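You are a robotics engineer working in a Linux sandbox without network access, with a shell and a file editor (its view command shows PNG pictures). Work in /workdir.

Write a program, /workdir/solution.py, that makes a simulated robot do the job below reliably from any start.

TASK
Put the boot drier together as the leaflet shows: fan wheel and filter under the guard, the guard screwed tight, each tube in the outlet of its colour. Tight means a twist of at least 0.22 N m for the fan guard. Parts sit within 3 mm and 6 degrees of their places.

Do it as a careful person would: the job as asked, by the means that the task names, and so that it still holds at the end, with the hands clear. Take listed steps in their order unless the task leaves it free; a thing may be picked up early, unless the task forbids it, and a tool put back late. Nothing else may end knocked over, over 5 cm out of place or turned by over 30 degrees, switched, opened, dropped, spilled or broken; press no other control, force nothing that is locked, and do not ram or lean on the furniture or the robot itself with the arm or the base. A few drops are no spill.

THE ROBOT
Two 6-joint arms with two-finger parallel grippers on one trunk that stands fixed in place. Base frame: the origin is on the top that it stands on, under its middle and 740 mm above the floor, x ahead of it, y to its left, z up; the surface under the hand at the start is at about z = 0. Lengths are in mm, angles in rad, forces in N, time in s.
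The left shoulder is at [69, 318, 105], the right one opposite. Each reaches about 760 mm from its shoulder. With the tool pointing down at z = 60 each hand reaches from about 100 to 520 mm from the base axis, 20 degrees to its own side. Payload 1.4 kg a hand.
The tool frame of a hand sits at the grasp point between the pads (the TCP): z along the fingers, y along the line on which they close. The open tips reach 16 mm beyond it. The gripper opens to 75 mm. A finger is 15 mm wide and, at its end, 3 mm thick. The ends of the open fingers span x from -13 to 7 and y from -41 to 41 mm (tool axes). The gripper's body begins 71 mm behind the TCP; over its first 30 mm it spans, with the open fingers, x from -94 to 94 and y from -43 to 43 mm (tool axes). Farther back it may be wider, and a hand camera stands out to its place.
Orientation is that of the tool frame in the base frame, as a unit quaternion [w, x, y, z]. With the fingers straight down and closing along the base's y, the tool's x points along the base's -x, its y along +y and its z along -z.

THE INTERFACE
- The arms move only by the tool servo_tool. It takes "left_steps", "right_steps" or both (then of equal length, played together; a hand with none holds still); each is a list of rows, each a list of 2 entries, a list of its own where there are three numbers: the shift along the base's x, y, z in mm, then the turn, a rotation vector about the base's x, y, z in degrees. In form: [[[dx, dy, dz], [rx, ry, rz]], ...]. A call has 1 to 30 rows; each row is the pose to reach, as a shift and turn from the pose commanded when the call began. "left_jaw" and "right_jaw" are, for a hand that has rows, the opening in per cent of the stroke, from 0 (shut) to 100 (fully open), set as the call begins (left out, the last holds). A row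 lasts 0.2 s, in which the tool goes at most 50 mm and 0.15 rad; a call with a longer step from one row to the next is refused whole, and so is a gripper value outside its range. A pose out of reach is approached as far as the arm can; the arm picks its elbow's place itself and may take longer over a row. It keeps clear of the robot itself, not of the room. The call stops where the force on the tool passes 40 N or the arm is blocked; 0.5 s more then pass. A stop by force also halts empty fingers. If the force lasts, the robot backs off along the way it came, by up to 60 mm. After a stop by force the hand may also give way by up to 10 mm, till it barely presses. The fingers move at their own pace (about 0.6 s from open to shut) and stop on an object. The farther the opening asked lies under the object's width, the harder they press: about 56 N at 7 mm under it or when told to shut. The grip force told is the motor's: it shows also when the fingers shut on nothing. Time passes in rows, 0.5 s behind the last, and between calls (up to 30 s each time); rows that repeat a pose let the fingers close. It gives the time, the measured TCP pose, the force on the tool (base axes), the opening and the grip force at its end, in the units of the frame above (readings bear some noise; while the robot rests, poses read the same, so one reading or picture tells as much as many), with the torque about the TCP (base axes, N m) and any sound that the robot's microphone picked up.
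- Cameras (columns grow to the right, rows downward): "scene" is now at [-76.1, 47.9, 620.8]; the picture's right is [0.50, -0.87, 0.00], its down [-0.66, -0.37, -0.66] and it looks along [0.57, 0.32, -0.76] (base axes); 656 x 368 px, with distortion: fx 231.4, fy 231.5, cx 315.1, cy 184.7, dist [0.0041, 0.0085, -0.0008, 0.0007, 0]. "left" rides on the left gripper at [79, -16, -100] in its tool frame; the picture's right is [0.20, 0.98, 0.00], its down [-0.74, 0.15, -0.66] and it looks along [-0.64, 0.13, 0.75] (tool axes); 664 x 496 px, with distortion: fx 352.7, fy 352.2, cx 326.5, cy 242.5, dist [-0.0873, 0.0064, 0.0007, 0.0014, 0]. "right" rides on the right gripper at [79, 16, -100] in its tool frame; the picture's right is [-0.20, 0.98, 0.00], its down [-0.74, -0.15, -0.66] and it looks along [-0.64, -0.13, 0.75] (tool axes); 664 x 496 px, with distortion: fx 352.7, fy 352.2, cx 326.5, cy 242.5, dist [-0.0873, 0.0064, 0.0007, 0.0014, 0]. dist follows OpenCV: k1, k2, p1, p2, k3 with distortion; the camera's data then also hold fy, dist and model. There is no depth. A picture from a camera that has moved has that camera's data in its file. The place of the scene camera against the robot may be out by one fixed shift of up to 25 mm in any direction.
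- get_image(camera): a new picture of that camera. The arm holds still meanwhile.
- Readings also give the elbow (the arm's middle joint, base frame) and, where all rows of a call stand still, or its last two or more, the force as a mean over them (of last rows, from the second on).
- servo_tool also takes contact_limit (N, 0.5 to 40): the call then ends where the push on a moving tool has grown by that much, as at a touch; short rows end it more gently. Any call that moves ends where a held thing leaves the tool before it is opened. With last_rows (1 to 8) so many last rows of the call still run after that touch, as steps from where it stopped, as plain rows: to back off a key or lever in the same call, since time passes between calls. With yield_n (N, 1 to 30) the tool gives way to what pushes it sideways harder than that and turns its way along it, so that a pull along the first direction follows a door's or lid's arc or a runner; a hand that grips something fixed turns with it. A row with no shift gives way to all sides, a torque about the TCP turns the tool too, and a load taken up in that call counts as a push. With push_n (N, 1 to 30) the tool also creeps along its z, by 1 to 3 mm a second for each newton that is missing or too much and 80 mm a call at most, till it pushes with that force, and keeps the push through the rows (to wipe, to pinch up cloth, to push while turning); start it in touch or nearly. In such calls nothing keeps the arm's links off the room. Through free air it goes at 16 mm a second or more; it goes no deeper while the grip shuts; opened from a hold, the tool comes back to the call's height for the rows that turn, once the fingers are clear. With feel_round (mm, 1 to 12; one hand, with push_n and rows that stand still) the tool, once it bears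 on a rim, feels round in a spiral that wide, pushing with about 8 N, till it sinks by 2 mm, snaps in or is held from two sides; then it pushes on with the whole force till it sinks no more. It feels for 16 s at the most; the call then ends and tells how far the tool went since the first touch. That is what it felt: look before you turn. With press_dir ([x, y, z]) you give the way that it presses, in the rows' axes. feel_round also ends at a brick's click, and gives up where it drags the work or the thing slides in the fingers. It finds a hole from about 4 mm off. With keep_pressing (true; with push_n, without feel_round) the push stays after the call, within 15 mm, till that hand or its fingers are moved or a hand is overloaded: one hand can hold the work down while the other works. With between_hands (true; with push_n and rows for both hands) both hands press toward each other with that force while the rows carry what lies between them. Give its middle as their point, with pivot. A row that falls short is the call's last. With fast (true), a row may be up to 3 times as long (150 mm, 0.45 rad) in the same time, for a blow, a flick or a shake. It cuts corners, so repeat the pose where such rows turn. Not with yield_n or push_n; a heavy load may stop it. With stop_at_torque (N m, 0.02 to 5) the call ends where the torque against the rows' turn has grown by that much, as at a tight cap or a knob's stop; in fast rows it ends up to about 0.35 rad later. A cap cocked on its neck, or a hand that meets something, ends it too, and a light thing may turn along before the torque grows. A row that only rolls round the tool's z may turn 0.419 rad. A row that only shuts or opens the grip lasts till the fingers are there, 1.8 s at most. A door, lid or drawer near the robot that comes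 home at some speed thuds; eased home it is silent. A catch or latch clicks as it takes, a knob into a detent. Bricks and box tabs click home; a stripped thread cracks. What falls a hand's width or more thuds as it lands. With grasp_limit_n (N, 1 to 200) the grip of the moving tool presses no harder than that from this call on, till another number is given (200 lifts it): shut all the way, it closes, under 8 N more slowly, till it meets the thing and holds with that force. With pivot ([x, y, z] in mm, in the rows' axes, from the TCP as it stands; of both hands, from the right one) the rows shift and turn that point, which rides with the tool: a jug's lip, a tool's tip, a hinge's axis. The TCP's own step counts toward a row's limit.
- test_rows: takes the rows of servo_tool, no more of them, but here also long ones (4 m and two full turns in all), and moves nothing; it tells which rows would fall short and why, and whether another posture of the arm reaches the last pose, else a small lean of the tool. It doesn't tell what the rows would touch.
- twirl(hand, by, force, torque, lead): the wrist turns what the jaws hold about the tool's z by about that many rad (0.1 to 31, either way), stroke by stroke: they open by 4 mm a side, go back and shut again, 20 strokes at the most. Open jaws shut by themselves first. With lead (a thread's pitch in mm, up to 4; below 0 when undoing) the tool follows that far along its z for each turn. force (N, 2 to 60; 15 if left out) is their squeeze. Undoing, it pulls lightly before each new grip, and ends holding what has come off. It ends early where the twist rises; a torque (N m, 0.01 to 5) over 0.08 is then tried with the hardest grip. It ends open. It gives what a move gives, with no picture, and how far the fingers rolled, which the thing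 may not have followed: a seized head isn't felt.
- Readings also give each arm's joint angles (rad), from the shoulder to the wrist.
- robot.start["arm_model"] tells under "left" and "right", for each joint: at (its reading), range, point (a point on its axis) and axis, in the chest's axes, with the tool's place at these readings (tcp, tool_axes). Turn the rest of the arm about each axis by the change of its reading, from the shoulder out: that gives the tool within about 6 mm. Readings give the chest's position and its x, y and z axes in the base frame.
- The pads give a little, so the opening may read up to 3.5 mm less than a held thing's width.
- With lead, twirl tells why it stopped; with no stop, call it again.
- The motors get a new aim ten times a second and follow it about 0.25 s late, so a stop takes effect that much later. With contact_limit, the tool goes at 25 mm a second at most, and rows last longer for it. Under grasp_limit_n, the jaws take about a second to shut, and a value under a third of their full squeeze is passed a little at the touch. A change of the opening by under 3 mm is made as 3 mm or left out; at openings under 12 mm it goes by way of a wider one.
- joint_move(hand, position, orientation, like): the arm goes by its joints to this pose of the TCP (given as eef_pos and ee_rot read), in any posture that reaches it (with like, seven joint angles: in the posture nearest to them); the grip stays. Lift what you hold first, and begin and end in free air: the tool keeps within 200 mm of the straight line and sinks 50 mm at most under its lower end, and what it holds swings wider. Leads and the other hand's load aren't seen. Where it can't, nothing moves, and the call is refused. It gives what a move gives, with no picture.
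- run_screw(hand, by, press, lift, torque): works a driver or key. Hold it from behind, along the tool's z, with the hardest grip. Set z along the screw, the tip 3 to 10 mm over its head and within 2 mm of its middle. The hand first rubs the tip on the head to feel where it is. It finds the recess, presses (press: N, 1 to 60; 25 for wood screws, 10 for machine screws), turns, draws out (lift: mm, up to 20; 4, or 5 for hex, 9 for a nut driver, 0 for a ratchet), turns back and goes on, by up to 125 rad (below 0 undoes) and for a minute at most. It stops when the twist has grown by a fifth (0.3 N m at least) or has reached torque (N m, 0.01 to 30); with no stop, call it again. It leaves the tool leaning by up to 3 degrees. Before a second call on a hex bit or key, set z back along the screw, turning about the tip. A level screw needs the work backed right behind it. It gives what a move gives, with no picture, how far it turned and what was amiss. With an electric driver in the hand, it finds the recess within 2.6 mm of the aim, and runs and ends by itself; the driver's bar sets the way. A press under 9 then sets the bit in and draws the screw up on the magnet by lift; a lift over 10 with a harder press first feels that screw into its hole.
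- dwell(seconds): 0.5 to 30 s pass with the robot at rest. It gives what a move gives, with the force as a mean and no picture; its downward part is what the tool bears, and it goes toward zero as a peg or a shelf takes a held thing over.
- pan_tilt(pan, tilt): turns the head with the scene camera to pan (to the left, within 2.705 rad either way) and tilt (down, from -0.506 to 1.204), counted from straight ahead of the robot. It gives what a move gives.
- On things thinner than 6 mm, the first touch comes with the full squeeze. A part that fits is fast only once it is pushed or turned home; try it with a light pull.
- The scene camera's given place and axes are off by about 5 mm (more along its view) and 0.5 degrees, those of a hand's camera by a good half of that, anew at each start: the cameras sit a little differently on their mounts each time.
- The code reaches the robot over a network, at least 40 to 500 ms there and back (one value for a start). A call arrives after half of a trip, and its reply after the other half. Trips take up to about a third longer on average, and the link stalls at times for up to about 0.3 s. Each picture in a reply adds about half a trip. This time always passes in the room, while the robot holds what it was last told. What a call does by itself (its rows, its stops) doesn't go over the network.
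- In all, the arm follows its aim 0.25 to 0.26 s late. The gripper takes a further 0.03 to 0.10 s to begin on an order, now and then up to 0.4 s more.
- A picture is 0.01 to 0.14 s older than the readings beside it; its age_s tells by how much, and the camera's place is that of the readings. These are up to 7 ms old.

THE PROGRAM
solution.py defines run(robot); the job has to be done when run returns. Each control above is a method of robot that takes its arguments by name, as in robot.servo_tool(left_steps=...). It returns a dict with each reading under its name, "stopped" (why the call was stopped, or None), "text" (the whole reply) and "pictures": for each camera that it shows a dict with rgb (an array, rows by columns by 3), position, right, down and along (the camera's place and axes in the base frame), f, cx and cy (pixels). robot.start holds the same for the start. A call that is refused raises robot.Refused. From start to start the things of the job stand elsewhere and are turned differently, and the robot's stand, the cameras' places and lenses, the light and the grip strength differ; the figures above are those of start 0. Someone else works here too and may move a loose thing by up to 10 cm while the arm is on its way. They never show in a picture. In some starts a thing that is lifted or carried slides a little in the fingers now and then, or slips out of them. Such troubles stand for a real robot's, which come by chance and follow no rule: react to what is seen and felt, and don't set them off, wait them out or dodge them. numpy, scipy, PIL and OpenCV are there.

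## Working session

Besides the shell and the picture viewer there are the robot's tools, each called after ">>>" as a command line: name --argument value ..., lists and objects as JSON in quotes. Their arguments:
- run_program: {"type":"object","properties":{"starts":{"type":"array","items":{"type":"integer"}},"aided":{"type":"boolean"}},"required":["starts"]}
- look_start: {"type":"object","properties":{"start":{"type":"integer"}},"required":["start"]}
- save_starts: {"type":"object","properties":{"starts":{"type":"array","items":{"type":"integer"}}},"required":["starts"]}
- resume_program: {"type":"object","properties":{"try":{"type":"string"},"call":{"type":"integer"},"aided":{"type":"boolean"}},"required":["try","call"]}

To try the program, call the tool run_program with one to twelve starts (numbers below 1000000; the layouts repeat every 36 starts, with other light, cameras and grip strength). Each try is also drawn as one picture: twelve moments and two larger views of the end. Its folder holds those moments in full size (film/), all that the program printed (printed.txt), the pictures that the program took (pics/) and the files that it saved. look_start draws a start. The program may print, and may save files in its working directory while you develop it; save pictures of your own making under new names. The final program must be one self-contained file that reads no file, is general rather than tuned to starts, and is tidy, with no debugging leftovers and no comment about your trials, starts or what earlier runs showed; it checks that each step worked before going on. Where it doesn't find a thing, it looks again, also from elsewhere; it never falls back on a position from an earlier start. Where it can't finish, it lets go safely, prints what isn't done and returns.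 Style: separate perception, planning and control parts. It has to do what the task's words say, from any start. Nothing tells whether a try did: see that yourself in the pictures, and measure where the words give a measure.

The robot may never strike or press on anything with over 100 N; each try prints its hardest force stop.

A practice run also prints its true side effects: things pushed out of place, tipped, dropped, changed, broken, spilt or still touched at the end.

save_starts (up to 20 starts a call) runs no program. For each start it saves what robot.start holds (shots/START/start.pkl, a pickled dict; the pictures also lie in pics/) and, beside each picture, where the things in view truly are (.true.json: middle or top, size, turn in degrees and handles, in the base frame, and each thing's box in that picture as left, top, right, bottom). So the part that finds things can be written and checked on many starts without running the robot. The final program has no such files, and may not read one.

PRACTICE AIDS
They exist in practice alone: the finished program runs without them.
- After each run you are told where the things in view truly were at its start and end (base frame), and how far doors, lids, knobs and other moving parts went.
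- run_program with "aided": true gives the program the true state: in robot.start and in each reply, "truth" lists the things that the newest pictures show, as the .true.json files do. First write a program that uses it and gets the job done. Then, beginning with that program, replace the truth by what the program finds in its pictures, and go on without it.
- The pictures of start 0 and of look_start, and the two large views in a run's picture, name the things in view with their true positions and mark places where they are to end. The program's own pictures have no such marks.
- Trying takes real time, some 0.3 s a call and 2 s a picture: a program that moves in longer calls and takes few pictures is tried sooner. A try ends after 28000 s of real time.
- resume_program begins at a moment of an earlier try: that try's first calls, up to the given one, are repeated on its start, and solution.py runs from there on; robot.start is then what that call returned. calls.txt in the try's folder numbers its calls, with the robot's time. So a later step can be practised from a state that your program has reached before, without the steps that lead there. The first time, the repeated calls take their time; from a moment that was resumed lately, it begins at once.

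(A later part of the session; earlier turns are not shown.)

```bash
cd /workdir && cat src/30_view.py src/33_search.py src/35_track.py
```

```text
# ======================================================================================
# Perception: pictures
# ======================================================================================


# Colours are told by log(red / green), log(blue / green) and log(green), each less the table's.
HUES = {"red": (6, 24, 0.3), "orange": (-36, 20, 0.45), "yellow": (-80, 17, 0.42),
        "green": (-162, 35, 0.2), "blue": (132, 26, 0.42)}
SHADES = {"dark": ((-0.06, 0.12), 0.24, -9.0, -0.5), "grey": ((-0.09, 0.21), 0.15, -0.7, 0.15),
          "white": ((-0.07, 0.15), 0.13, 0.03, 9.0), "wood": ((0.17, -0.25), 0.17, -1.2, 0.1),
          "print": ((-0.07, 0.21), 0.165, -2.0, 9.0)}


def ramp(value, soft):
    return np.clip(0.5 + value / soft, 0, 1)


class View:
    """One picture with its lens; frame is the camera's estimated pose.

    In a shaded view, things may lie in the hand's shadow.
    """

    def __init__(self, picture, shaded=False):
        self.rgb, self.shaded = picture["rgb"], shaded
        self.focal = np.array([picture["f"], picture.get("fy", picture["f"])])
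        self.centre = np.array([picture["cx"], picture["cy"]])
        self.distortion = np.array(picture.get("dist", np.zeros(5)), float)
        u, _, v = np.linalg.svd(np.column_stack([picture[k] for k in ("right", "down", "along")]))
        self.told = self.frame = pose(u @ v, picture["position"])
        self.size = np.array(self.rgb.shape[1::-1])
        self.covered = np.zeros(self.rgb.shape[:2], np.uint8)
        self.smooth = cv2.GaussianBlur(self.rgb.astype(np.float32), (0, 0), 0.7)
        self.linear = cv2.GaussianBlur(128 * (self.rgb / np.float32(128)) ** 2.2, (0, 0), 0.7)
        self.table_colour = np.array([140.0, 125.0, 97.0])
        self._likeness = {}

    def project(self, points, frame=None):
        p = local(self.frame if frame is None else frame, points)
        depth = np.maximum(p[..., 2], 1.0)
        x, y = p[..., 0] / depth, p[..., 1] / depth
        rr = np.minimum(x * x + y * y, 3.0)
        k1, k2, p1, p2, k3 = self.distortion
        gain = 1 + rr * (k1 + rr * (k2 + rr * k3)) + 2 * np.clip(p1 * y + p2 * x, -0.1, 0.1)
        return np.stack([x * gain + p2 * rr, y * gain + p1 * rr], -1) * self.focal + self.centre

    def on_level(self, pixels, height, frame=None):
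        """Where the rays through the pixels meet a level plane."""
        frame = self.frame if frame is None else frame
        lens = np.array([[self.focal[0], 0, self.centre[0]], [0, self.focal[1], self.centre[1]],
                         [0, 0, 1]])
        flat = cv2.undistortPoints(np.array(pixels, float).reshape(-1, 1, 2), lens, self.distortion)
        rays = np.c_[flat[:, 0], np.ones(len(flat))] @ frame[:3, :3].T
        return frame[:3, 3] + rays * (height - frame[2, 3]) / rays[:, 2:].clip(max=-1e-3)

    def cover(self, corners, margin):
        """Marks the hull of some points as taken, so that nothing is sought there."""
        pixels = self.project(corners).clip(-5000, 5000).astype(np.int32)
        hull = cv2.convexHull(pixels)
        cv2.fillConvexPoly(self.covered, hull, 1)
        cv2.polylines(self.covered, [hull], True, 1, 2 * margin + 1)

    def cover_things(self, things):
        for thing in things:
            for solid, frame in thing.pieces():
                self.cover(apply(frame, solid.corners), 1)

    def shows(self, pixels):
        inside = ((pixels > 3) & (pixels < self.size - 4)).all(-1)
        at = np.where(inside[..., None], pixels + 0.5, 0).astype(int)
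        return inside & (self.covered[at[..., 1], at[..., 0]] == 0)

    def balance(self, table_pixels):
        """Takes the table's colour from those of the pixels that can be table."""
        pixels = table_pixels[self.shows(table_pixels)]
        if len(pixels) < 30:
            return
        colours = sample(self.smooth, pixels[None])[0] + 1
        red, blue = np.log(colours[:, [0, 2]] / colours[:, 1:2]).T
        beige = (abs(red - 0.12) < 0.14) & (abs(blue + 0.26) < 0.15) & (colours[:, 1] > 70)
        if beige.sum() >= 30:
            self.table_colour = np.median(colours[beige], 0)
            self._likeness = {}

    def likeness(self, colour):
        """For each pixel, from 0 to 1, how well it has the named colour."""
        if colour not in self._likeness:
            logs = np.log((self.smooth + 8) / (self.table_colour + 8).astype(np.float32))
            red, blue, light = logs[..., 0] - logs[..., 1], logs[..., 2] - logs[..., 1], logs[..., 1]
            if colour in HUES:
                hue, width, least = HUES[colour]
                off = abs((np.degrees(np.arctan2(blue, red)) - hue + 180) % 360 - 180)
                like = ramp(width - off, 12) * ramp(np.hypot(red, blue) - least, 0.2)
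            else:
                tint, width, low, high = SHADES[colour]
                if self.shaded and colour in ("grey", "white"):
                    width, low = width + 0.08, low - 0.6
                like = (ramp(width - np.hypot(red - tint[0], blue - tint[1]), 0.08)
                        * ramp(np.minimum(light - low, high - light), 0.2))
            if colour == "print":
                inked = (cv2.morphologyEx(light, cv2.MORPH_BLACKHAT, np.ones((7, 7))) > 0.15) * like
                like = like * ramp(cv2.blur(inked, (41, 41)) - 0.03, 0.03)
            self._likeness[colour] = like.astype(np.float32)
        return self._likeness[colour]

    def gradients(self):
        """The products xx, xy and yy of the relative colour gradients."""
        level = 8 * (cv2.blur(self.smooth.mean(2), (7, 7)) + 40)[..., None]
        gx, gy = (cv2.Sobel(self.smooth, cv2.CV_32F, *order) / level for order in ((1, 0), (0, 1)))
        return np.dstack([(gx * gx).sum(2), (gx * gy).sum(2), (gy * gy).sum(2)])

    def edginess(self, pixels, normals):
        """From 0 to 1, how clearly an edge with that normal runs through each pixel."""
        xx, xy, yy = np.moveaxis(sample(self.gradients, pixels), -1, 0)
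        across = xx * normals[..., 0] ** 2 + 2 * xy * normals.prod(-1) + yy * normals[..., 1] ** 2
        clear = np.sqrt(np.maximum(across - 5 * (xx + yy - across), 0))
        return clear / (clear + 0.06)

    def edges_near(self, pixels, normals, reach):
        """The offset along each normal of the likeliest edge, and its contrast."""
        steps = np.arange(-reach - 1, reach + 1.01, 0.5)
        line = pixels[:, None] + normals[:, None] * steps[:, None]
        across = normals[:, None, ::-1] * [-1.2, 1.2]
        colours = sum(sample(self.linear, line + k * across) for k in (-1, 0, 1)) / 3
        slope = np.linalg.norm(colours[:, 2:] - colours[:, :-2], axis=2)
        before, here, after, steps = slope[:, :-2], slope[:, 1:-1], slope[:, 2:], steps[2:-2]
        contrast = (here >= np.maximum(before, after)) * here / (2.9 * colours[:, 2:-2].mean(2) + 20)
        merit = np.sqrt(contrast) * np.exp(-0.5 * (steps / reach) ** 2)
        best = np.arange(len(pixels)), merit.argmax(1)
        bend = np.minimum(before[best] - 2 * here[best] + after[best], -1e-9)
        offset = steps[best[1]] + 0.25 * (before[best] - after[best]) / bend
        return offset * (merit[best] > 0), contrast[best]


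def merged(views):
    """Of views from one place the first, with each pixel from where it is farthest from cover."""
    view = views[0]
    room = [cv2.distanceTransform(1 - other.covered, cv2.DIST_L2, 3).clip(max=25) for other in views]
    for k, other in enumerate(views):
        taken = np.argmax(room, axis=0) == k
        view.smooth[taken], view.linear[taken] = other.smooth[taken], other.linear[taken]
        view.covered &= other.covered
    return view


def sample(image, pixels):
    """The image at a two-dimensional array of pixels."""
    return cv2.remap(image, pixels.astype(np.float32), None, cv2.INTER_LINEAR,
                     borderMode=cv2.BORDER_REPLICATE)


def unhidden(points, eye, pieces):
    """Which points no solid hides from the eye."""
    free = np.ones(len(points), bool)
    way = unit(points - eye)
    for solid, frame in pieces:
        middle = apply(frame, solid.middle) - eye
        near = free & (middle @ middle - (way @ middle) ** 2 < solid.extent ** 2)
        if near.any():
            free[near] = ~solid.hides(local(frame, points[near]), local(frame, eye))
    return free


class Outline:
    """The visible contour of some solids in a view: points, pixels and picture normals."""

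    def __init__(self, view, camera, pieces, blockers):
        eye = camera[:3, 3]
        points, tangents = [], []
        for solid, frame in pieces:
            own_eye = local(frame, eye)
            spacing = max(3 * length(own_eye - solid.middle) / view.focal[0], solid.extent / 30)
            p, t = solid.outline(own_eye, min(spacing, solid.extent / 6))
            points.append(apply(frame, p))
            tangents.append(t @ frame[:3, :3].T)
        points, tangents = np.vstack(points), np.vstack(tangents)
        pixels = view.project(points, camera)
        keep = view.shows(pixels)
        keep[keep] = unhidden(points[keep], eye, blockers)
        self.share = keep.mean()
        self.points, self.pixels = points[keep], pixels[keep]
        along = unit(view.project(self.points + 0.1 * tangents[keep], camera) - self.pixels)
        self.normals = along[:, ::-1] * [-1, 1]



# ======================================================================================
# Perception: finding things anywhere in a picture
# ======================================================================================


class Patch:
    """A body of one colour: points just under its skin, and the corners of its hull."""

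    BEARINGS = compass(np.arange(12) * np.pi / 6)[:, :2]

    def __init__(self, pieces):
        skin = np.vstack([np.c_[solid.skin + at, solid.skin_normals][solid.painted]
                          for solid, at in pieces])
        skin = np.random.default_rng(0).permutation(skin)[:120]
        corners = np.vstack([solid.corners + at for solid, at in pieces])
        self.colour = pieces[0][0].colour
        self.points, self.normals = skin[:, :3] - skin[:, 3:], skin[:, 3:]
        self.hull = corners[ConvexHull(corners).vertices]
        self.middle = (self.points.min(0) + self.points.max(0)) / 2

    def presence(self, view, frames, count=None):
        """How well the colour shows where the body would be; hidden parts count a little."""
        eyes = ((view.frame[:3, 3] - frames[:, None, :3, 3]) @ frames[:, :3, :3])[:, 0]
        facing = np.maximum(unit(eyes - self.middle) @ self.normals[:count].T, 0)
        pixels = view.project(placed(frames, self.points[:count]))
        like = np.where(view.shows(pixels), sample(view.likeness(self.colour), pixels), 0.2)
        return (like * facing).sum(1) / (facing.sum(1) + 0.1)

    def overspill(self, view, frames):
        """How well the colour shows just outside the body."""
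        pixels = view.project(placed(frames, self.hull))
        outermost = (pixels @ self.BEARINGS.T).argmax(1)
        corners = np.take_along_axis(pixels, outermost[..., None], 1) + 2 * self.BEARINGS
        corners += 0.04 * (corners - corners.mean(1, keepdims=True))
        sides = np.roll(corners, 1, 1) - corners
        ring = np.hstack([corners + share * sides for share in spread(4, 1)])
        weight = np.tile(np.linalg.norm(sides, axis=2), 4)
        like = view.shows(ring) * sample(view.likeness(self.colour), ring)
        return (like * weight).sum(1) / weight.sum(1)


class Pattern:
    """The patches of colour by which a kind of thing, with what it carries, is recognised."""

    def __init__(self, kind, cargo=()):
        self.kind = kind
        if kind is BASE:
            self.patches = [Patch([piece]) for piece in kind.pieces if piece[0].colour]
        else:
            self.patches = [Patch([piece for piece in kind.pieces if piece[0].colour])]
        self.patches += [Patch([(item.pieces[0][0], at)]) for item, at in cargo]

    def merit(self, view, frames):
        return np.mean([patch.presence(view, frames) - patch.overspill(view, frames)
                        for patch in self.patches], axis=0)

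    def search(self, view, rests, near, within, count=3):
        """The likeliest poses as (merit, frame); each is one of the rests, shifted level."""
        frames = self._seeds(view, np.array(rests))
        frames = frames[np.linalg.norm(frames[:, :2, 3] - near[:2], axis=1) < within]
        if not len(frames):
            return []
        frames = thinned(frames, 30000)
        rough = sum(patch.presence(view, frames, 24) for patch in self.patches)
        frames = frames[np.argsort(-rough)[:2500]]
        frames = frames[np.argsort(-self.merit(view, frames))]
        found = []
        while len(frames) and len(found) < count:
            found.append(self._climb(view, frames[0]))
            middles = placed(frames, self.patches[0].middle[None])[:, 0]
            frames = frames[np.linalg.norm(middles - middles[0], axis=1) > 25]
        return sorted(found, key=lambda find: -find[0])

    def _seeds(self, view, rests):
        """Poses that put one of the patches on a blob of its colour."""
        cell, seeds = max(4.0, self.kind.radius / 12), [np.empty((0, 4, 4))]
        for patch in self.patches[1:] or self.patches:
            blobs = np.uint8((view.likeness(patch.colour) > 0.5) & (view.covered == 0))
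            for contour in cv2.findContours(blobs, cv2.RETR_EXTERNAL, cv2.CHAIN_APPROX_SIMPLE)[0]:
                cv2.fillPoly(blobs, [cv2.convexHull(contour) if patch.colour in HUES else contour], 1)
            if blobs.any():
                middles = placed(rests, patch.middle[None])[:, 0]
                spots = view.on_level(thinned(np.argwhere(blobs)[:, ::-1], 20000), middles[0, 2])[:, :2]
                spots = np.unique(np.rint(spots[abs(spots).max(1) < 1200] / cell), axis=0) * cell
                frames = np.tile(rests, (len(spots), 1, 1, 1))
                frames[..., :2, 3] += spots[:, None] - middles[:, :2]
                seeds.append(frames.reshape(-1, 4, 4))
        return np.vstack(seeds)

    def _climb(self, view, frame):
        moves = np.array(list(itertools.product((0, -1, 1), repeat=3)))
        step = max(4.0, self.kind.radius / 12)
        while step > 0.9:
            middle = apply(frame, self.patches[0].middle)
            frames = np.array([pose(rot_z(turn / self.kind.extent), middle + (x, y, 0))
                               @ shifted(frame, -middle) for x, y, turn in moves * step])
            merits = self.merit(view, frames)
            frame = frames[merits.argmax()]
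            if merits.max() < merits[0] + 1e-3:
                step /= 2
        return float(merits.max()), frame


def turned(frame, degrees=range(0, 360, 10)):
    """The frame turned about the vertical by each of some angles."""
    return [pose(rot_z(angle * DEG)) @ frame for angle in degrees]


def placed(frames, points):
    """The same points in each of many frames."""
    return points @ frames[:, :3, :3].transpose(0, 2, 1) + frames[:, None, :3, 3]


# ======================================================================================
# Perception: fitting the models to a hand camera's picture
# ======================================================================================


def painted_pixels(view, camera, pieces, blockers):
    """The pixels at which the solids should show their colour."""
    eye, points = camera[:3, 3], []
    for solid, frame in pieces:
        facing = (solid.skin_normals * unit(local(frame, eye) - solid.skin)).sum(1) > 0.25
        points.append(apply(frame, solid.skin[facing & solid.painted]))
    points = np.vstack(points)
    points = thinned(points[view.shows(view.project(points, camera))], 90)
    return view.project(points[unhidden(points, eye, blockers)], camera)


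def thinned(rows, most):
    if len(rows) <= most:
        return rows
    return rows[np.sort(np.random.default_rng(0).choice(len(rows), most, replace=False))]


def colour_groups(thing):
    """The solids of a thing that are sought together, as lists of pieces."""
    pieces = thing.pieces()
    if thing.kind is BASE:
        return [[piece] for piece in pieces if piece[0].colour in HUES]
    return [pieces]


class Fit:
    """Fits a camera's pose and the poses of some things to one picture.

    The unknowns are six steps for the camera and six for each thing; prior is their covariance.
    seen lists the things that show where the fit puts them, and support tells how well.
    """

    EDGE_CONTRAST = 0.035

    def __init__(self, view, things, prior, others=()):
        self.view, self.things, self.prior, self.others = view, things, prior, list(others)
        self.pull = np.zeros(len(prior))
        self.information = np.zeros_like(prior)
        self.quality = {}
        self.seen = self._run()
        self.support = sum(self.quality[thing][0] for thing in self.seen)

    @property
    def steps(self):
        return (self.prior @ self.pull).reshape(-1, 6)

    @property
    def camera(self):
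        return nudged(self.view.frame, self.steps[0])

    def frame(self, thing):
        return nudged(thing.frame, self.steps[1 + self.things.index(thing)])

    def blockers(self, without=None):
        return self.others + [piece for thing in self.things if thing is not without
                              for piece in thing.pieces(self.frame(thing))]

    def _run(self):
        things = list(self.things)
        sightings = [sighting for thing in things for sighting in self._sightings(thing)]
        for _ in range(3):
            self.pull[:] = 0
            rough = [s for s in sightings if s[0] in things]
            for softness in (40, 16, 8, 4):
                self._solve([self._sighting_rows(*s[:3], softness) for s in rough])
            for reach in (6, 5, 4, 3, 2, 2):
                self._solve([self._edge_rows(thing, reach) for thing in things])
            self.quality.update({thing: self._quality(thing) for thing in things})
            good = [thing for thing in things if self.certainty(thing) >= 1]
            if len(good) == len(things):
                return good
            things = good
        self.pull[:], self.information[:] = 0, 0
        return []

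    def certainty(self, thing):
        """1 or more if the thing shows well enough; dark things lose contour on the dark deck."""
        edges, colour = self.quality[thing]
        if thing.kind.colour == "dark":
            return min(edges / 0.4, colour / 0.4)
        return edges / (0.85 - min(colour, 0.3))

    def _slopes(self, thing, points, normals):
        """How far the points move along their picture normals with each unknown."""
        camera, index = self.camera, 6 + 6 * self.things.index(thing)
        moved = self.view.project(points[:, None] + 0.05 * np.eye(3), camera)
        slope = ((moved - self.view.project(points, camera)[:, None]) * normals[:, None]).sum(2) / 0.05
        rows = np.zeros((len(points), len(self.prior)))
        rows[:, :6] = -np.c_[slope, np.cross(points - camera[:3, 3], slope)]
        rows[:, index:index + 6] = np.c_[slope, np.cross(points - self.frame(thing)[:3, 3], slope)]
        return rows

    def _sightings(self, thing):
        """Where the thing shows roughly, as (thing, point on it, pixel)."""
        if thing.kind is WHEEL:
            spins = [thing.frame @ pose(rot_z(angle * DEG)) for angle in range(0, 60, 10)]
            thing.frame = max(spins, key=lambda frame: self._slide(thing, thing.pieces(frame))[0])
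        slides = [self._slide(thing, pieces) for pieces in colour_groups(thing)]
        return [(thing, local(thing.frame, point), pixel) for merit, point, pixel in slides if merit]

    def _slide(self, thing, pieces):
        """Slides an outline over the picture: (merit, its middle, pixel where that fits best)."""
        view, blockers = self.view, self.blockers(without=thing) + pieces
        outline = Outline(view, view.frame, pieces, blockers)
        inner = painted_pixels(view, view.frame, pieces, blockers)
        if outline.share < 0.3 or len(inner) < 5:
            return 0.0, None, None
        point = outline.points.mean(0)
        slopes = self._slopes(thing, np.array([point, point]), np.eye(2))
        doubt = slopes @ self.prior @ slopes.T + np.eye(2)
        reach = np.clip(3.2 * np.sqrt(np.diag(doubt)), 3, 90)
        xs, ys = (np.arange(-r, r + 0.1, max(1.0, r / 30)) for r in reach)
        shifts = np.stack(np.meshgrid(xs, ys), -1).reshape(-1, 1, 2)
        edge = thinned(np.c_[outline.pixels, outline.normals], 120)
        colour = sample(view.likeness(pieces[0][0].colour), inner + shifts).mean(1)
        merit = (view.edginess(edge[:, :2] + shifts, edge[:, 2:]).mean(1) + colour
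                 - 0.015 * (shifts @ np.linalg.inv(doubt) * shifts).sum((1, 2)))
        best = merit.argmax()
        return merit[best] * (colour[best] > 0.3), point, view.project(point) + shifts[best, 0]

    def _sighting_rows(self, thing, point, pixel, softness):
        point = apply(self.frame(thing), point)
        miss = pixel - self.view.project(point, self.camera)
        weight = 1 / (1 + (miss @ miss) / softness ** 2) / 2.0 ** 2
        return self._slopes(thing, np.array([point, point]), np.eye(2)), miss, np.full(2, weight)

    def _edge_rows(self, thing, reach):
        outline = Outline(self.view, self.camera, thing.pieces(self.frame(thing)), self.blockers())
        count = len(outline.points)
        if count < 8:
            return np.zeros((0, len(self.prior))), np.zeros(0), np.zeros(0)
        miss, contrast = self.view.edges_near(outline.pixels, outline.normals, reach)
        worth = min(1.0, (80 if thing.kind is BASE else 30) / count) / 0.6 ** 2
        weight = worth * ramp(contrast - self.EDGE_CONTRAST, 0.04) / (1 + (3 * miss / reach) ** 2)
        return self._slopes(thing, outline.points, outline.normals), miss, weight

    def _solve(self, blocks):
        self.information[:] = 0
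        drive = np.zeros(len(self.prior))
        for rows, miss, weight in blocks:
            self.information += rows.T @ (rows * weight[:, None])
            drive += rows.T @ (weight * miss)
        self.pull = np.linalg.solve(self.information @ self.prior + np.eye(len(drive)),
                                    drive + self.information @ self.steps.ravel())

    def _quality(self, thing):
        """The shares of the thing's contour and of its colour that the picture shows."""
        view, camera, blockers = self.view, self.camera, self.blockers()
        pieces = thing.pieces(self.frame(thing))
        outline = Outline(view, camera, pieces, blockers)
        if len(outline.points) < 12:
            return np.zeros(2)
        miss, contrast = view.edges_near(outline.pixels, outline.normals, 2.5)
        edges = np.mean((abs(miss) < 1.2) & (contrast > self.EDGE_CONTRAST))
        colours = []
        for solid, frame in pieces if thing.kind is BASE else pieces[:1]:
            inner = painted_pixels(view, camera, [(solid, frame)], blockers) if solid.colour else []
            if len(inner) >= 3:
                colours.append(sample(view.likeness(solid.colour), inner[None]).mean())
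        return np.array([edges, np.mean(colours or [0])])


class LoadFit(Fit):
    """Fits a thing that is known to be in the fingers, where deep shade may hide its colour."""

    def certainty(self, thing):
        return max(super().certainty(thing), self.quality[thing][0] / 0.55)


class Belief:
    """One covariance over the errors of the arms, of the scene camera and of the things."""

    def __init__(self):
        self.slots, self.covariance = {}, np.zeros((0, 0))

    def enter(self, item, prior, source=None, slopes=None):
        """Starts an item afresh; with slopes, it also shares the errors of source."""
        if item not in self.slots:
            self.slots[item] = len(self.covariance) + np.arange(len(prior))
            self.covariance = np.pad(self.covariance, (0, len(prior)))
        slot, mapping = self.slots[item], np.eye(len(self.covariance))
        mapping[slot] = 0
        if source is not None:
            mapping[np.ix_(slot, self.slots[source])] = slopes
        self.covariance = mapping @ self.covariance @ mapping.T
        self.covariance[np.ix_(slot, slot)] += prior

    def loosen(self, things, spreads):
        """Allows for the things having moved, as one body, about the first one."""
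        slopes = np.zeros((len(self.covariance), 6))
        for thing in things:
            slopes[self.slots[thing]] = carried_along(thing.foot - things[0].foot) * spreads
        self.covariance += slopes @ slopes.T

    def update(self, view, arm, q, things, others, wary):
        """Corrects everything by a hand camera's picture; returns the things seen in it.

        If wary, a picture that is far from what was expected is left out, and None returned.
        """
        self._forget_leftover(arm, q)
        view.frame = arm.camera(q)
        mapping = np.zeros((6 + 6 * len(things), len(self.covariance)))
        mapping[:6, self.slots[arm]] = arm.slopes(q, arm.mount)
        for k, thing in enumerate(things):
            mapping[6 + 6 * k:12 + 6 * k, self.slots[thing]] = np.eye(6)
        fit = Fit(view, things, mapping @ self.covariance @ mapping.T, others)
        if any(edges < 0.7 for edges, _ in fit.quality.values()):
            wider, slot = self.covariance.copy(), self.slots[arm][arm.LEFTOVER]
            wider[slot, slot] += (4 * arm.SPREAD[arm.LEFTOVER]) ** 2
            freer = Fit(view, things, mapping @ wider @ mapping.T, others)
            better = freer.support > fit.support + 0.2
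            if better or not fit.seen: note("    freer", wary, fit.support, freer.support)  # DEV
            if wary and (better or not fit.seen):
                return None
            if better:
                fit, self.covariance = freer, wider
        shared = self.covariance @ mapping.T
        gain = np.linalg.solve(fit.information @ fit.prior + np.eye(len(mapping)), fit.information)
        self.covariance -= shared @ (gain + gain.T) / 2 @ shared.T
        steps = shared @ fit.pull
        for item, slot in self.slots.items():
            item.nudge(steps[slot])
        view.frame = arm.camera(q)
        view.fit = fit  # DEV
        return fit.seen

    def _forget_leftover(self, arm, q):
        kept = np.exp(-length(q - arm.last_posture) / 1.0 - 0.03)
        slot, arm.last_posture = self.slots[arm][arm.LEFTOVER], q
        arm.errors[arm.LEFTOVER] *= kept
        self.covariance[slot] *= kept
        self.covariance[:, slot] *= kept
        self.covariance[slot, slot] += (1 - kept ** 2) * arm.SPREAD[arm.LEFTOVER] ** 2


def independent(spreads):
    """The covariance of errors that have nothing in common."""
    return np.diag(np.square(spreads))


def carried_along(lever):
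    """How a point at this lever follows the small steps of the body that it is on."""
    slopes = np.eye(6)
    slopes[:3, 3:] = np.cross(np.eye(3), lever).T
    return slopes


def find_camera_mount(views, told_mount, width):
    """Where a hand camera truly sits on its gripper, from the fingertips in its pictures."""
    pieces = finger_pieces(FINGERTIPS, pose(), width)

    def contour(mount):
        outline = Outline(views[0], mount, pieces, [])
        keep = outline.points[:, 2] > -14
        return outline.points[keep], outline.pixels[keep], outline.normals[keep]

    points, _, normals = contour(told_mount)
    shifts = np.array(list(itertools.product(np.arange(-8, 8.1, 0.6), repeat=3)))
    pixels = views[0].project(points - shifts[:, None], told_mount)
    merit = sum(view.edginess(pixels, normals).mean(1) for view in views)
    mount = shifted(told_mount, shifts[merit.argmax()])
    for reach in (4, 3, 3, 2, 2):
        points, pixels, normals = contour(mount)
        moved = views[0].project(points[:, None] - 0.05 * np.eye(3), mount)
        slopes = np.tile(((moved - pixels[:, None]) * normals[:, None]).sum(2) / 0.05, (len(views), 1))
        miss, contrast = np.hstack([view.edges_near(pixels, normals, reach) for view in views])
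        weight = (contrast > 0.1) / (1 + (4 * miss / reach) ** 2)
        mount = shifted(mount, np.linalg.solve(slopes.T @ (slopes * weight[:, None]) + 0.05 * np.eye(3),
                                               slopes.T @ (weight * miss)))
    return mount
```

```bash
cd /workdir && cat dev/hook.py dev/drop.py dev/n.sh dev/sum.sh dev/replay.py dev/ed.py; ls runs | tail -15
```

```text
# ---------------------------------------------------------------- development hook
import pickle as _pickle, traceback as _tb, time as _time
np.set_printoptions(suppress=True, linewidth=200, precision=1)
_NOTES = []
def note(*a):
    _NOTES.append(" ".join(f"{x:.2f}" if isinstance(x, float) else str(x) for x in a))
def _short(t): return "".join(w[:2] for w in t.kind.name.split())
class _Rec:
    def __init__(s, robot): s._r = robot; s.start = robot.start; s.Refused = robot.Refused; s.log = [("start", {}, s._strip(robot.start))]
    def _strip(s, r):
        r = dict(r); r["pictures"] = {c: {k: v for k, v in p.items() if k != "rgb"} for c, p in (r.get("pictures") or {}).items()}; return r
    def __getattr__(s, name):
        def call(**kw):
            try: r = getattr(s._r, name)(**kw)
            except s.Refused as e:
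                s.log.append((name, kw, {"refused": str(e)})); note(len(s.log) - 1, name, "REFUSED", e); raise
            s.log.append((name, kw, s._strip(r))); n = len(s.log) - 1
            if name == "get_image": note(n, "pic", kw["camera"]); return r
            if name in ("test_rows", "dwell"): return r
            h = kw.get("hand") or ("left" if "left_steps" in kw else "right")
            rows = kw.get(h + "_steps")
            known = ("t:", "stops so far", "chest", "head pan", "left joints allow", "right joints allow") + tuple(a + b for a in ("left_", "right_") for b in ("eef", "ee_", "contact", "mean f", "torque", "width", "grip_f", "joint", "elbow"))
            extra = " / ".join(l for l in r["text"].split("\n") if l.strip() and not l.startswith(known))
            note(n, name[:5], f"{len(rows)}r {np.array(rows[-1][0])}" if rows else "", {k: (round(v, 2) if isinstance(v, float) else v) for k, v in kw.items() if k not in (h + "_steps", "hand", "press_dir")} or "",
                 "t", r.get("t"), "p", r.get(h + "_eef_pos"), "F", r.get(h + "_contact_force"), "Tz", (r.get(h + "_torque") or [0, 0, 0])[2], "w", r.get(h + "_width"), "g", r.get(h + "_grip_force"), extra[:400])
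            return r
        return call
_observe, _measure, _survey = World.observe, World.measure_load, World.survey
_SHOTS = []
def _o(s, view, hand, *a, **k):
    seen = _observe(s, view, hand, *a, **k)
    if seen is None: return None
    f = view.fit
    note("    cam", f.steps[0, :3], f.steps[0, 3:] / DEG, " ".join(f"{_short(t)}:{f.certainty(t):.1f}" + (f"{f.steps[1 + i, :3]}" if length(f.steps[1 + i, :3]) > 1.5 else "") for i, t in enumerate(f.things)))
    if _KEEP:
        held = s.load.thing.pieces(s.arms[hand].tool(s.postures[hand]) @ s.load.in_tool) if s.load else []
        _SHOTS.append((len(_REC.log) - 1, view, [p for t in s.things for p in t.pieces()] + held))
    return seen
def _m(s, view, hand, *a, **k):
    before = s.load.in_tool; ok = _measure(s, view, hand, *a, **k); d = difference(s.load.in_tool, before)
    note("    held", ok, d[:3], d[3:] / DEG); return ok
def _s(s, view):
    _survey(s, view); note("    unfound", [k.name for k in s.unfound()])
World.observe, World.measure_load, World.survey = _o, _m, _s
def _true(job, seat):
    T = [t for t in _REC.log[-1][2].get("truth", []) if t["name"] == seat.kind.name]
    if not T: return ""
    want = apply(seat.frame(seat.home), UP * seat.kind.height / 2)
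    t = min(T, key=lambda t: length(t["centre"] - want))
    return f"T{np.array(t['centre'] - want)} {t['tilt']}"
def _errors(job):
    T = {(t["name"], tuple(t["centre"])): t for _, _, r in _REC.log for t in r.get("truth", [])}.values()
    out, shift = [], None
    for th in job.world.things:
        c = [t for t in T if t["name"] == th.kind.name]
        if c and not th.carrier:
            t = min(c, key=lambda t: length(t["centre"][:2] - th.foot[:2])); e = th.foot[:2] - t["centre"][:2]
            if shift is None: shift = e; out.append(f"shift{e}")
            a = (np.arctan2(th.frame[1, 0], th.frame[0, 0]) / DEG - t["yaw"] + 180) % 360 - 180
            if length(e - shift) > 5 or th.kind.radius > 50: out.append(f"{_short(th)}{(e - shift).round()}" + (f"{a:.0f}" if th.kind.radius > 50 else ""))
    return " ".join(out)
_init = Mishap.__init__
def _mi(s, *a): _init(s, *a); note("!! MISHAP", *a)
Mishap.__init__ = _mi
_ainit = Assembly.__init__
def _asi(s, r):
    global _JOB
    _JOB = s; _ainit(s, r)
Assembly.__init__ = _asi
_run, _KEEP, _REC = run, False, None
def run(robot):
    global _REC
    _REC = _Rec(robot); t0 = _time.process_time()
    try: _run(_REC)
    except Exception: note(_tb.format_exc()); print(_tb.format_exc().splitlines()[-1][-100:])
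    finally:
        note("cpu", _time.process_time() - t0)
        print("calls", len(_REC.log), "mishaps", dict(__import__("collections").Counter(n[14:60] for n in _NOTES if n.startswith("!!"))))
        if not _KEEP:
            _pickle.dump((_JOB.fitter.hand.name, _JOB.fitter.hand.arm.errors), open("errors.pkl", "wb"))
            _pickle.dump(_REC.log, open("log.pkl", "wb")); open("notes.txt", "w").write("\n".join(_NOTES) + "\n")

# ---------------------------------------------------------------- drop injection (development)
_DROP_P, _dropped, _drng = 0.3, {}, None
_servo = Hand.servo
def _ds(s, aims, width=None, **o):
    global _drng
    if _drng is None: _drng = np.random.default_rng(int(abs(sum(s.robot.start["left_contact_force"]) * 1e3 + s.robot.start["pictures"]["scene"]["f"] * 1e4)))
    load = _JOB.world.load
    if load and load.thing not in _dropped:
        _dropped[load.thing] = (0 if _drng.random() < 0.15 else 1) if _drng.random() < _DROP_P else -1
    if load and _dropped[load.thing] >= 0 and len(aims) > 2:
        _dropped[load.thing] -= 1
        if _dropped[load.thing] < 0:
            _servo(s, aims[:_drng.integers(2, len(aims) + 1)], width, **o)
            w = s.width; note("  DROP", load.thing.kind.name, apply(s.tool, load.foot))
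            _servo(s, [s.aim], min(w + 12, 75)); _servo(s, [s.aim], 0.0)
            raise Mishap("the held thing has left the tool")
    _servo(s, aims, width, **o)
Hand.servo = _ds
_find = Scout.find
def _df(s, part):
    try: _find(s, part)
    finally:
        for _, _, r in _REC.log[::-1][:12]:
            T = [(t["centre"], t["tilt"]) for t in r.get("truth", []) if t["name"] == part.kind.name]
            if T: note("  truth", *T, "est", part.middle, lean(part.frame) / DEG); break
Scout.find = _df
#!/bin/bash
# n.sh RUN from to
awk -v a=$2 -v b=$3 '/^[0-9]+ /{n=$1} n>=a&&n<=b' /workdir/runs/$1/notes.txt | sed "s/grasp_limit_n/gl/;s/left_//;s/right_//" | cut -c1-${W:-200}
#!/bin/bash
# sum.sh RUN starts... : one line per part that had anything odd (ALL=1: all)
r=$1;shift
for s in "$@"; do echo "#### $s"; grep -E "^(==|  [a-zA-Z]|!!|cpu|    unfound \['|    freer|    held False|[A-Za-z]*Error|[0-9]+ pic)" /workdir/runs/${r}_start$s/notes.txt | grep -v "entry\|range" | cut -c1-170 | tr -s ' ' | sed 's/\[ /[/g;s/ T\[[^ ]* [^ ]* \([^]]*\)\]/ T\1/' | awk '/^[0-9]+ pic/{n=$1;next} /^==/{printf "\n@%s",n} /^!!|freer|held F/{printf "@%s",n} {printf "%s;",$0}' | if [ -z "$ALL" ]; then grep -E "bearings|!!|STIR|freer|held F|wound|Error|recheck|UNCH"; else cat; fi; done
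"""replay.py RUN [calls to draw...]: re-runs a try's program (or, with 'new', the current one) on its recorded replies."""
import sys,glob,pickle,cv2,numpy as np
d=glob.glob(f'/workdir/runs/{sys.argv[1]}*')[0];args=sys.argv[2:]
src=open('/workdir/solution.py' if 'new' in args else d+'/solution.py').read()
want=[int(a) for a in args if a.isdigit()]
exec(compile(src,'solution.py','exec'));_KEEP=True
LOG=pickle.load(open(d+'/log.pkl','rb'))
PICS={c:sorted(glob.glob(f'{d}/pics/*_{c}.png'),key=lambda f:int(f.split('/')[-1].split('_')[0])) for c in('left','right','scene')}
class Over(BaseException): pass
class Fake:
    class Refused(Exception): pass
    def __init__(s): s.n=0;s.start=s.fill(0)
    def fill(s,n):
        r=dict(LOG[n][2])
        if 'refused' in r: raise s.Refused(r['refused'])
        r['pictures']={c:dict(p,rgb=cv2.imread(PICS[c].pop(0))[...,::-1].copy()) for c,p in r['pictures'].items()};return r
    def __getattr__(s,name):
        def call(**kw):
            s.n+=1
            _SHOTS[:]=[x for x in _SHOTS if x[0] in want]
            if s.n>=len(LOG) or (want and s.n>max(want)): raise Over
            if LOG[s.n][0]!=name: print('diverged at',s.n,name,LOG[s.n][0]);raise Over
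            return s.fill(s.n)
        return call
_ai=Assembly.__init__
def _a(s,r):
    global A;A=s;_ai(s,r)
Assembly.__init__=_a
try: run(Fake())
except Over: pass
if 'notes' in args: print('\n'.join(n[:250] for n in _NOTES[-14:]))
ims=[]
for n,v,pcs in _SHOTS:
    if n in want:
        k=1.25;im=cv2.resize((255*(v.rgb/255.)**.65).astype(np.uint8),None,fx=k,fy=k,interpolation=cv2.INTER_CUBIC)
        for u in (Outline(v,v.frame,pcs,pcs).pixels+.5)*k-.5: cv2.circle(im,tuple(np.round(u*8).astype(int).tolist()),5,(255,0,255),-1,cv2.LINE_AA,3)
        im=im[::-1,::-1][100:,60:-60].copy();cv2.putText(im,str(n),(5,25),0,.8,(0,255,0),2);ims.append(im)
if ims:
    c=min(len(ims),2 if len(ims)<5 else 3)
    while len(ims)%c: ims.append(ims[0]*0)
    cv2.imwrite('/workdir/pics/a.png',np.vstack([np.hstack(ims[i:i+c]) for i in range(0,len(ims),c)])[...,::-1])
if 'zoom' in args:
    ims=[]
    for n,v,pcs in _SHOTS:
        if n in want:
            c=v.project(apply(v.frame@inverse(A.fitter.hand.arm.mount),(0,0,20)));S=640;k=S/190;M=np.array([[k,0,S/2-k*c[0]],[0,k,S/2-k*c[1]]])
            im=cv2.warpAffine((255*(v.rgb/255.)**.65).astype(np.uint8),M,(S,S),flags=cv2.INTER_CUBIC)
            for u in Outline(v,v.frame,pcs,pcs).pixels@M[:,:2].T+M[:,2]: cv2.circle(im,tuple(np.round(u*8).astype(int).tolist()),9,(0,255,255),-1,cv2.LINE_AA,3)
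            im=im[::-1,::-1].copy();cv2.putText(im,str(n),(5,25),0,.8,(0,255,0),2);ims.append(im)
    c=min(3,len(ims))
    while len(ims)%c: ims.append(ims[0]*0)
    cv2.imwrite('/workdir/pics/a.png',np.vstack([np.hstack(ims[i:i+c]) for i in range(0,len(ims),c)])[...,::-1])
if 'cams' in args:
    for n,v,pcs in _SHOTS:
        if n in want:
            d=difference(v.frame,v.told);h=A.fitter.hand.name;q=np.delete(LOG[n-1][2][h+'_joint angles'],2)
            print(n,v.told[:3,3],d[:3],d[3:]/DEG,np.array2string(q,precision=2),np.array2string(solve_joints(h,v.told@inverse(A.fitter.hand.arm.told_mount)),precision=2))
    print(np.array2string(A.fitter.hand.arm.errors.reshape(5,6),precision=3))
def sub(f,a,b,n=1):
    f='/workdir/'+(f if '/' in f else 'src/'+f)
    s=open(f).read(); assert a in s,(f,a); open(f,'w').write(s.replace(a,b,n))
def between(f,a,b,new):
    f='/workdir/'+(f if '/' in f else 'src/'+f)
    s=open(f).read();i=s.index(a);j=s.index(b,i) if b else len(s);open(f,'w').write(s[:i]+new+s[j:])
024_start81
024_start86
024_start87
024_start88
024_start89
024_start90
024_start91
024_start92
024_start95
025_start101
025_start103
025_start105
025_start107
025_start76
025_start97
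```

```bash
cd /workdir && grep -n "DROP\|!!\|found\|truth" runs/025_start105/notes.txt | cut -c1-200 | head -40; echo; grep -n "DROP\|!!\|found\|truth" runs/025_start103/notes.txt | cut -c1-200 | head -40
```

```text
6:    unfound []
43:  DROP fan wheel [401.4 319.3 107.5]
46:!! MISHAP the held thing has left the tool
70:  found [401.  320.6  -0.4] [0. 0. 1.]
71:  truth ([400.0, 320.0, 10.0], 0) est [401.  320.7   9.6] 0.79
127:  DROP air filter [428.8 235.6  87.3]
130:!! MISHAP the held thing has left the tool
212:  found [436.8 233.3  52.4] [0.2 0.  1. ]
213:  truth ([429.0, 235.0, 73.0], 10) est [437.8 233.5  58.3] 9.76
218:!! MISHAP the air filter is not where it was
243:  found [436.6 233.7  52.8] [0.1 0.  1. ]
244:  truth ([429.0, 235.0, 73.0], 10) est [437.5 233.9  58.7] 8.69
249:!! MISHAP the air filter is not where it was
277:  found [435.1 239.2  53.3] [0.1 0.  1. ]
278:  truth ([429.0, 235.0, 73.0], 10) est [435.7 239.3  59.3] 5.96
283:!! MISHAP the air filter is not where it was
310:  found [437.5 233.3  53.3] [0.1 0.  1. ]
311:  truth ([429.0, 235.0, 73.0], 10) est [438.3 233.4  59.2] 7.28
340:!! MISHAP a move was refused: row 1 steps farther than a row can; nothing moved
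382:!! MISHAP the blower base is not where it was
424:!! MISHAP the blower base is not where it was
426:!! MISHAP there is no room to put the air filter down
428:!! MISHAP there is no room to put the air filter down
430:!! MISHAP there is no room to put the air filter down
432:!! MISHAP there is no room to put the air filter down
434:!! MISHAP there is no room to put the air filter down
436:!! MISHAP there is no room to put the air filter down
438:!! MISHAP there is no room to put the air filter down

6:    unfound []
73:  DROP air filter [429.4 235.3  78. ]
76:!! MISHAP the held thing has left the tool
234:!! MISHAP the air filter is nowhere to be seen
235:  truth ([429.0, 234.0, 73.0], 6) est [425.7 235.3   6. ] 0.00
360:  found [445.1 241.5  57.7] [ 0.  0. -1.]
361:  truth ([429.0, 234.0, 73.0], 6) est [445.1 241.7  51.7] 178.71
362:!! MISHAP the hand cannot get at the air filter
392:  found [448.6 237.8  58.2] [ 0.  0. -1.]
393:  truth ([429.0, 234.0, 73.0], 6) est [448.6 238.   52.2] 178.46
394:!! MISHAP the hand cannot get at the air filter
443:  found [432.5 226.1  75.3] [ 1.   0.  -0.1]
444:  truth ([429.0, 234.0, 73.0], 6) est [438.4 226.3  74.9] 93.27
445:!! MISHAP the hand cannot get at the air filter
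453:  truth ([429.0, 234.0, 73.0], 6) est [438.4 226.3  74.9] 93.49
454:!! MISHAP the hand cannot get at the air filter
460:  truth ([429.0, 234.0, 73.0], 6) est [438.4 226.3  74.9] 93.60
461:!! MISHAP the hand cannot get at the air filter
```

```bash
cd /workdir && cat dev/mv.py dev/slip.py; grep -c "!!" runs/02[34]_*/notes.txt; grep -h "!!" runs/02[234]_*/notes.txt | sort | uniq -c | sort -rn
```

```text
"""mv.py RUN [name]: when a thing truly moved."""
import sys,pickle,glob,numpy as np
L=pickle.load(open(glob.glob(f'/workdir/runs/{sys.argv[1]}')[0]+'/log.pkl','rb'));nm=(sys.argv[2:] or ['blower base'])[0];last=None
for n,(k,kw,r) in enumerate(L):
    t=sorted((t['centre'],t['yaw'] if nm=='blower base' else t['tilt']) for t in r.get('truth',[]) if t['name']==nm)
    if t and (last is None or any(min(np.abs(np.r_[a[0],a[1]]-np.r_[b[0],b[1]]).max() for b in last)>2.5 for a in t)): print(n,t);last=t
import glob,re,sys,numpy as np
for d in sorted(glob.glob('/workdir/runs/'+sys.argv[1]+'_start*')):
    try: L=open(d+'/notes.txt').read().split('\n')
    except Exception: continue
    out=[];k=0;name='';moved=False
    for l in L:
        m=re.match(r'(\d+) ',l)
        if m: n=m[1]
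        if l.startswith('=='): k=0;name=l[3:12]
        if l.startswith('  sw') or l.startswith('!!'): k=-99
        if l.startswith('    held'):
            k+=1;v=np.array([float(x) for x in re.findall(r'-?\d+\.\d*',l)])
            if k>1 and (np.linalg.norm(v[:3])>2.5 or np.linalg.norm(v[3:5])>5 or 'False' in l): out.append(f"{n}:{name}{v.round(0).astype(int).tolist()}")
    if out: print(d[14:],*out)
runs/023_start121/notes.txt:5
runs/023_start36/notes.txt:0
runs/023_start37/notes.txt:0
runs/023_start38/notes.txt:1
runs/023_start39/notes.txt:0
runs/023_start43/notes.txt:0
runs/023_start48/notes.txt:0
runs/023_start57/notes.txt:0
runs/023_start61/notes.txt:0
runs/023_start63/notes.txt:0
runs/023_start70/notes.txt:0
runs/023_start85/notes.txt:2
runs/024_start100/notes.txt:0
runs/024_start157/notes.txt:0
runs/024_start77/notes.txt:1
runs/024_start81/notes.txt:0
runs/024_start86/notes.txt:0
runs/024_start87/notes.txt:0
runs/024_start88/notes.txt:0
runs/024_start89/notes.txt:0
runs/024_start90/notes.txt:1
runs/024_start91/notes.txt:0
runs/024_start92/notes.txt:0
runs/024_start95/notes.txt:1
      2 !! MISHAP the charcoal pot is not where it was
      2 !! MISHAP stopped in row 2 (left hand): the force on the tool passed its limit at 40 N (the readings are from after the stop); the commanded pose is now the measured one
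      1 !! MISHAP the glove tube stays on the rim
      1 !! MISHAP the fingers missed the glove nozzle
      1 !! MISHAP the fan wheel is not where it was
      1 !! MISHAP the charcoal pot stays on the rim
      1 !! MISHAP stopped in row 5 (left hand): the force on the tool passed its limit at 40 N (the readings are from after the stop); the commanded pose is now the measured one
      1 !! MISHAP stopped in row 4 (left hand): the force on the tool passed its limit at 40 N (the readings are from after the stop); the commanded pose is now the measured one
      1 !! MISHAP stopped in row 18 (left hand): the force on the tool passed its limit at 40 N (the readings are from after the stop); the commanded pose is now the measured one
```

```bash
cd /workdir && grep -n "!!\|  found" runs/02[34]_*/notes.txt | cut -c1-170; for r in 024_start77 024_start90 024_start95 023_start38; do echo $r; python dev/mv.py $r "charcoal pot" | head -3;  python dev/mv.py $r "fan wheel" | head -3; done; python dev/slip.py '02[34]'
```

```text
runs/023_start121/notes.txt:330:!! MISHAP stopped in row 18 (left hand): the force on the tool passed its limit at 40 N (the readings are from after the stop); the comman
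runs/023_start121/notes.txt:369:!! MISHAP the glove tube stays on the rim
runs/023_start121/notes.txt:443:!! MISHAP stopped in row 2 (left hand): the force on the tool passed its limit at 40 N (the readings are from after the stop); the command
runs/023_start121/notes.txt:447:!! MISHAP stopped in row 2 (left hand): the force on the tool passed its limit at 40 N (the readings are from after the stop); the command
runs/023_start121/notes.txt:451:!! MISHAP stopped in row 4 (left hand): the force on the tool passed its limit at 40 N (the readings are from after the stop); the command
runs/023_start38/notes.txt:280:!! MISHAP the charcoal pot stays on the rim
runs/023_start85/notes.txt:246:!! MISHAP the charcoal pot is not where it was
runs/023_start85/notes.txt:269:  found [565.1 472.2   0.5] [ 0. -0.  1.]
runs/023_start85/notes.txt:438:!! MISHAP stopped in row 5 (left hand): the force on the tool passed its limit at 40 N (the readings are from after the stop); the commande
runs/024_start77/notes.txt:219:!! MISHAP the charcoal pot is not where it was
runs/024_start77/notes.txt:240:  found [284.6 269.6   0.4] [ 0. -0.  1.]
runs/024_start90/notes.txt:469:!! MISHAP the fingers missed the glove nozzle
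runs/024_start95/notes.txt:30:!! MISHAP the fan wheel is not where it was
runs/024_start95/notes.txt:55:  found [496.3 389.1  -0.4] [-0.  0.  1.]
024_start77
0 [([263.0, 197.0, 15.0], 0), ([489.0, 425.0, 15.0], 0)]
178 [([286.0, 268.0, 15.0], 0), ([489.0, 425.0, 15.0], 0)]
203 [([285.0, 268.0, 27.0], 0), ([489.0, 425.0, 15.0], 0)]
0 [([393.0, 391.0, 10.0], 0)]
35 [([393.0, 391.0, 22.0], 0)]
38 [([432.0, 236.0, 91.0], 1)]
024_start90
0 [([254.0, 196.0, 15.0], 0), ([429.0, 442.0, 15.0], 0)]
184 [([254.0, 196.0, 15.0], 0), ([428.0, 442.0, 24.0], 1)]
187 [([254.0, 196.0, 15.0], 0), ([487.0, 334.0, 82.0], 7)]
0 [([321.0, 386.0, 10.0], 0)]
35 [([321.0, 387.0, 23.0], 1)]
38 [([431.0, 235.0, 92.0], 1)]
024_start95
0 [([252.0, 111.0, 15.0], 0), ([464.0, 422.0, 15.0], 0)]
208 [([253.0, 111.0, 28.0], 0), ([464.0, 422.0, 15.0], 0)]
211 [([464.0, 422.0, 15.0], 0), ([518.0, 297.0, 81.0], 8)]
0 [([447.0, 350.0, 10.0], 0)]
26 [([496.0, 389.0, 10.0], 0)]
52 [([495.0, 389.0, 19.0], 1)]
023_start38
0 [([212.0, 330.0, 15.0], 0), ([405.0, 482.0, 15.0], 0)]
193 [([212.0, 330.0, 15.0], 0), ([404.0, 482.0, 26.0], 0)]
196 [([212.0, 330.0, 15.0], 0), ([482.0, 334.0, 78.0], 9)]
0 [([426.0, 390.0, 10.0], 0)]
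36 [([425.0, 389.0, 21.0], 0)]
39 [([432.0, 235.0, 90.0], 0)]
023_start38 434:boot nozz[-3, 0, 0, 0, -4, 0]
023_start61 318:boot tube[2, 0, 0, 0, 2, 0]
024_start86 237:glove tub[2, 0, 5, -1, -4, 0]
024_start92 244:glove tub[3, 0, 2, 0, 1, 0]
```

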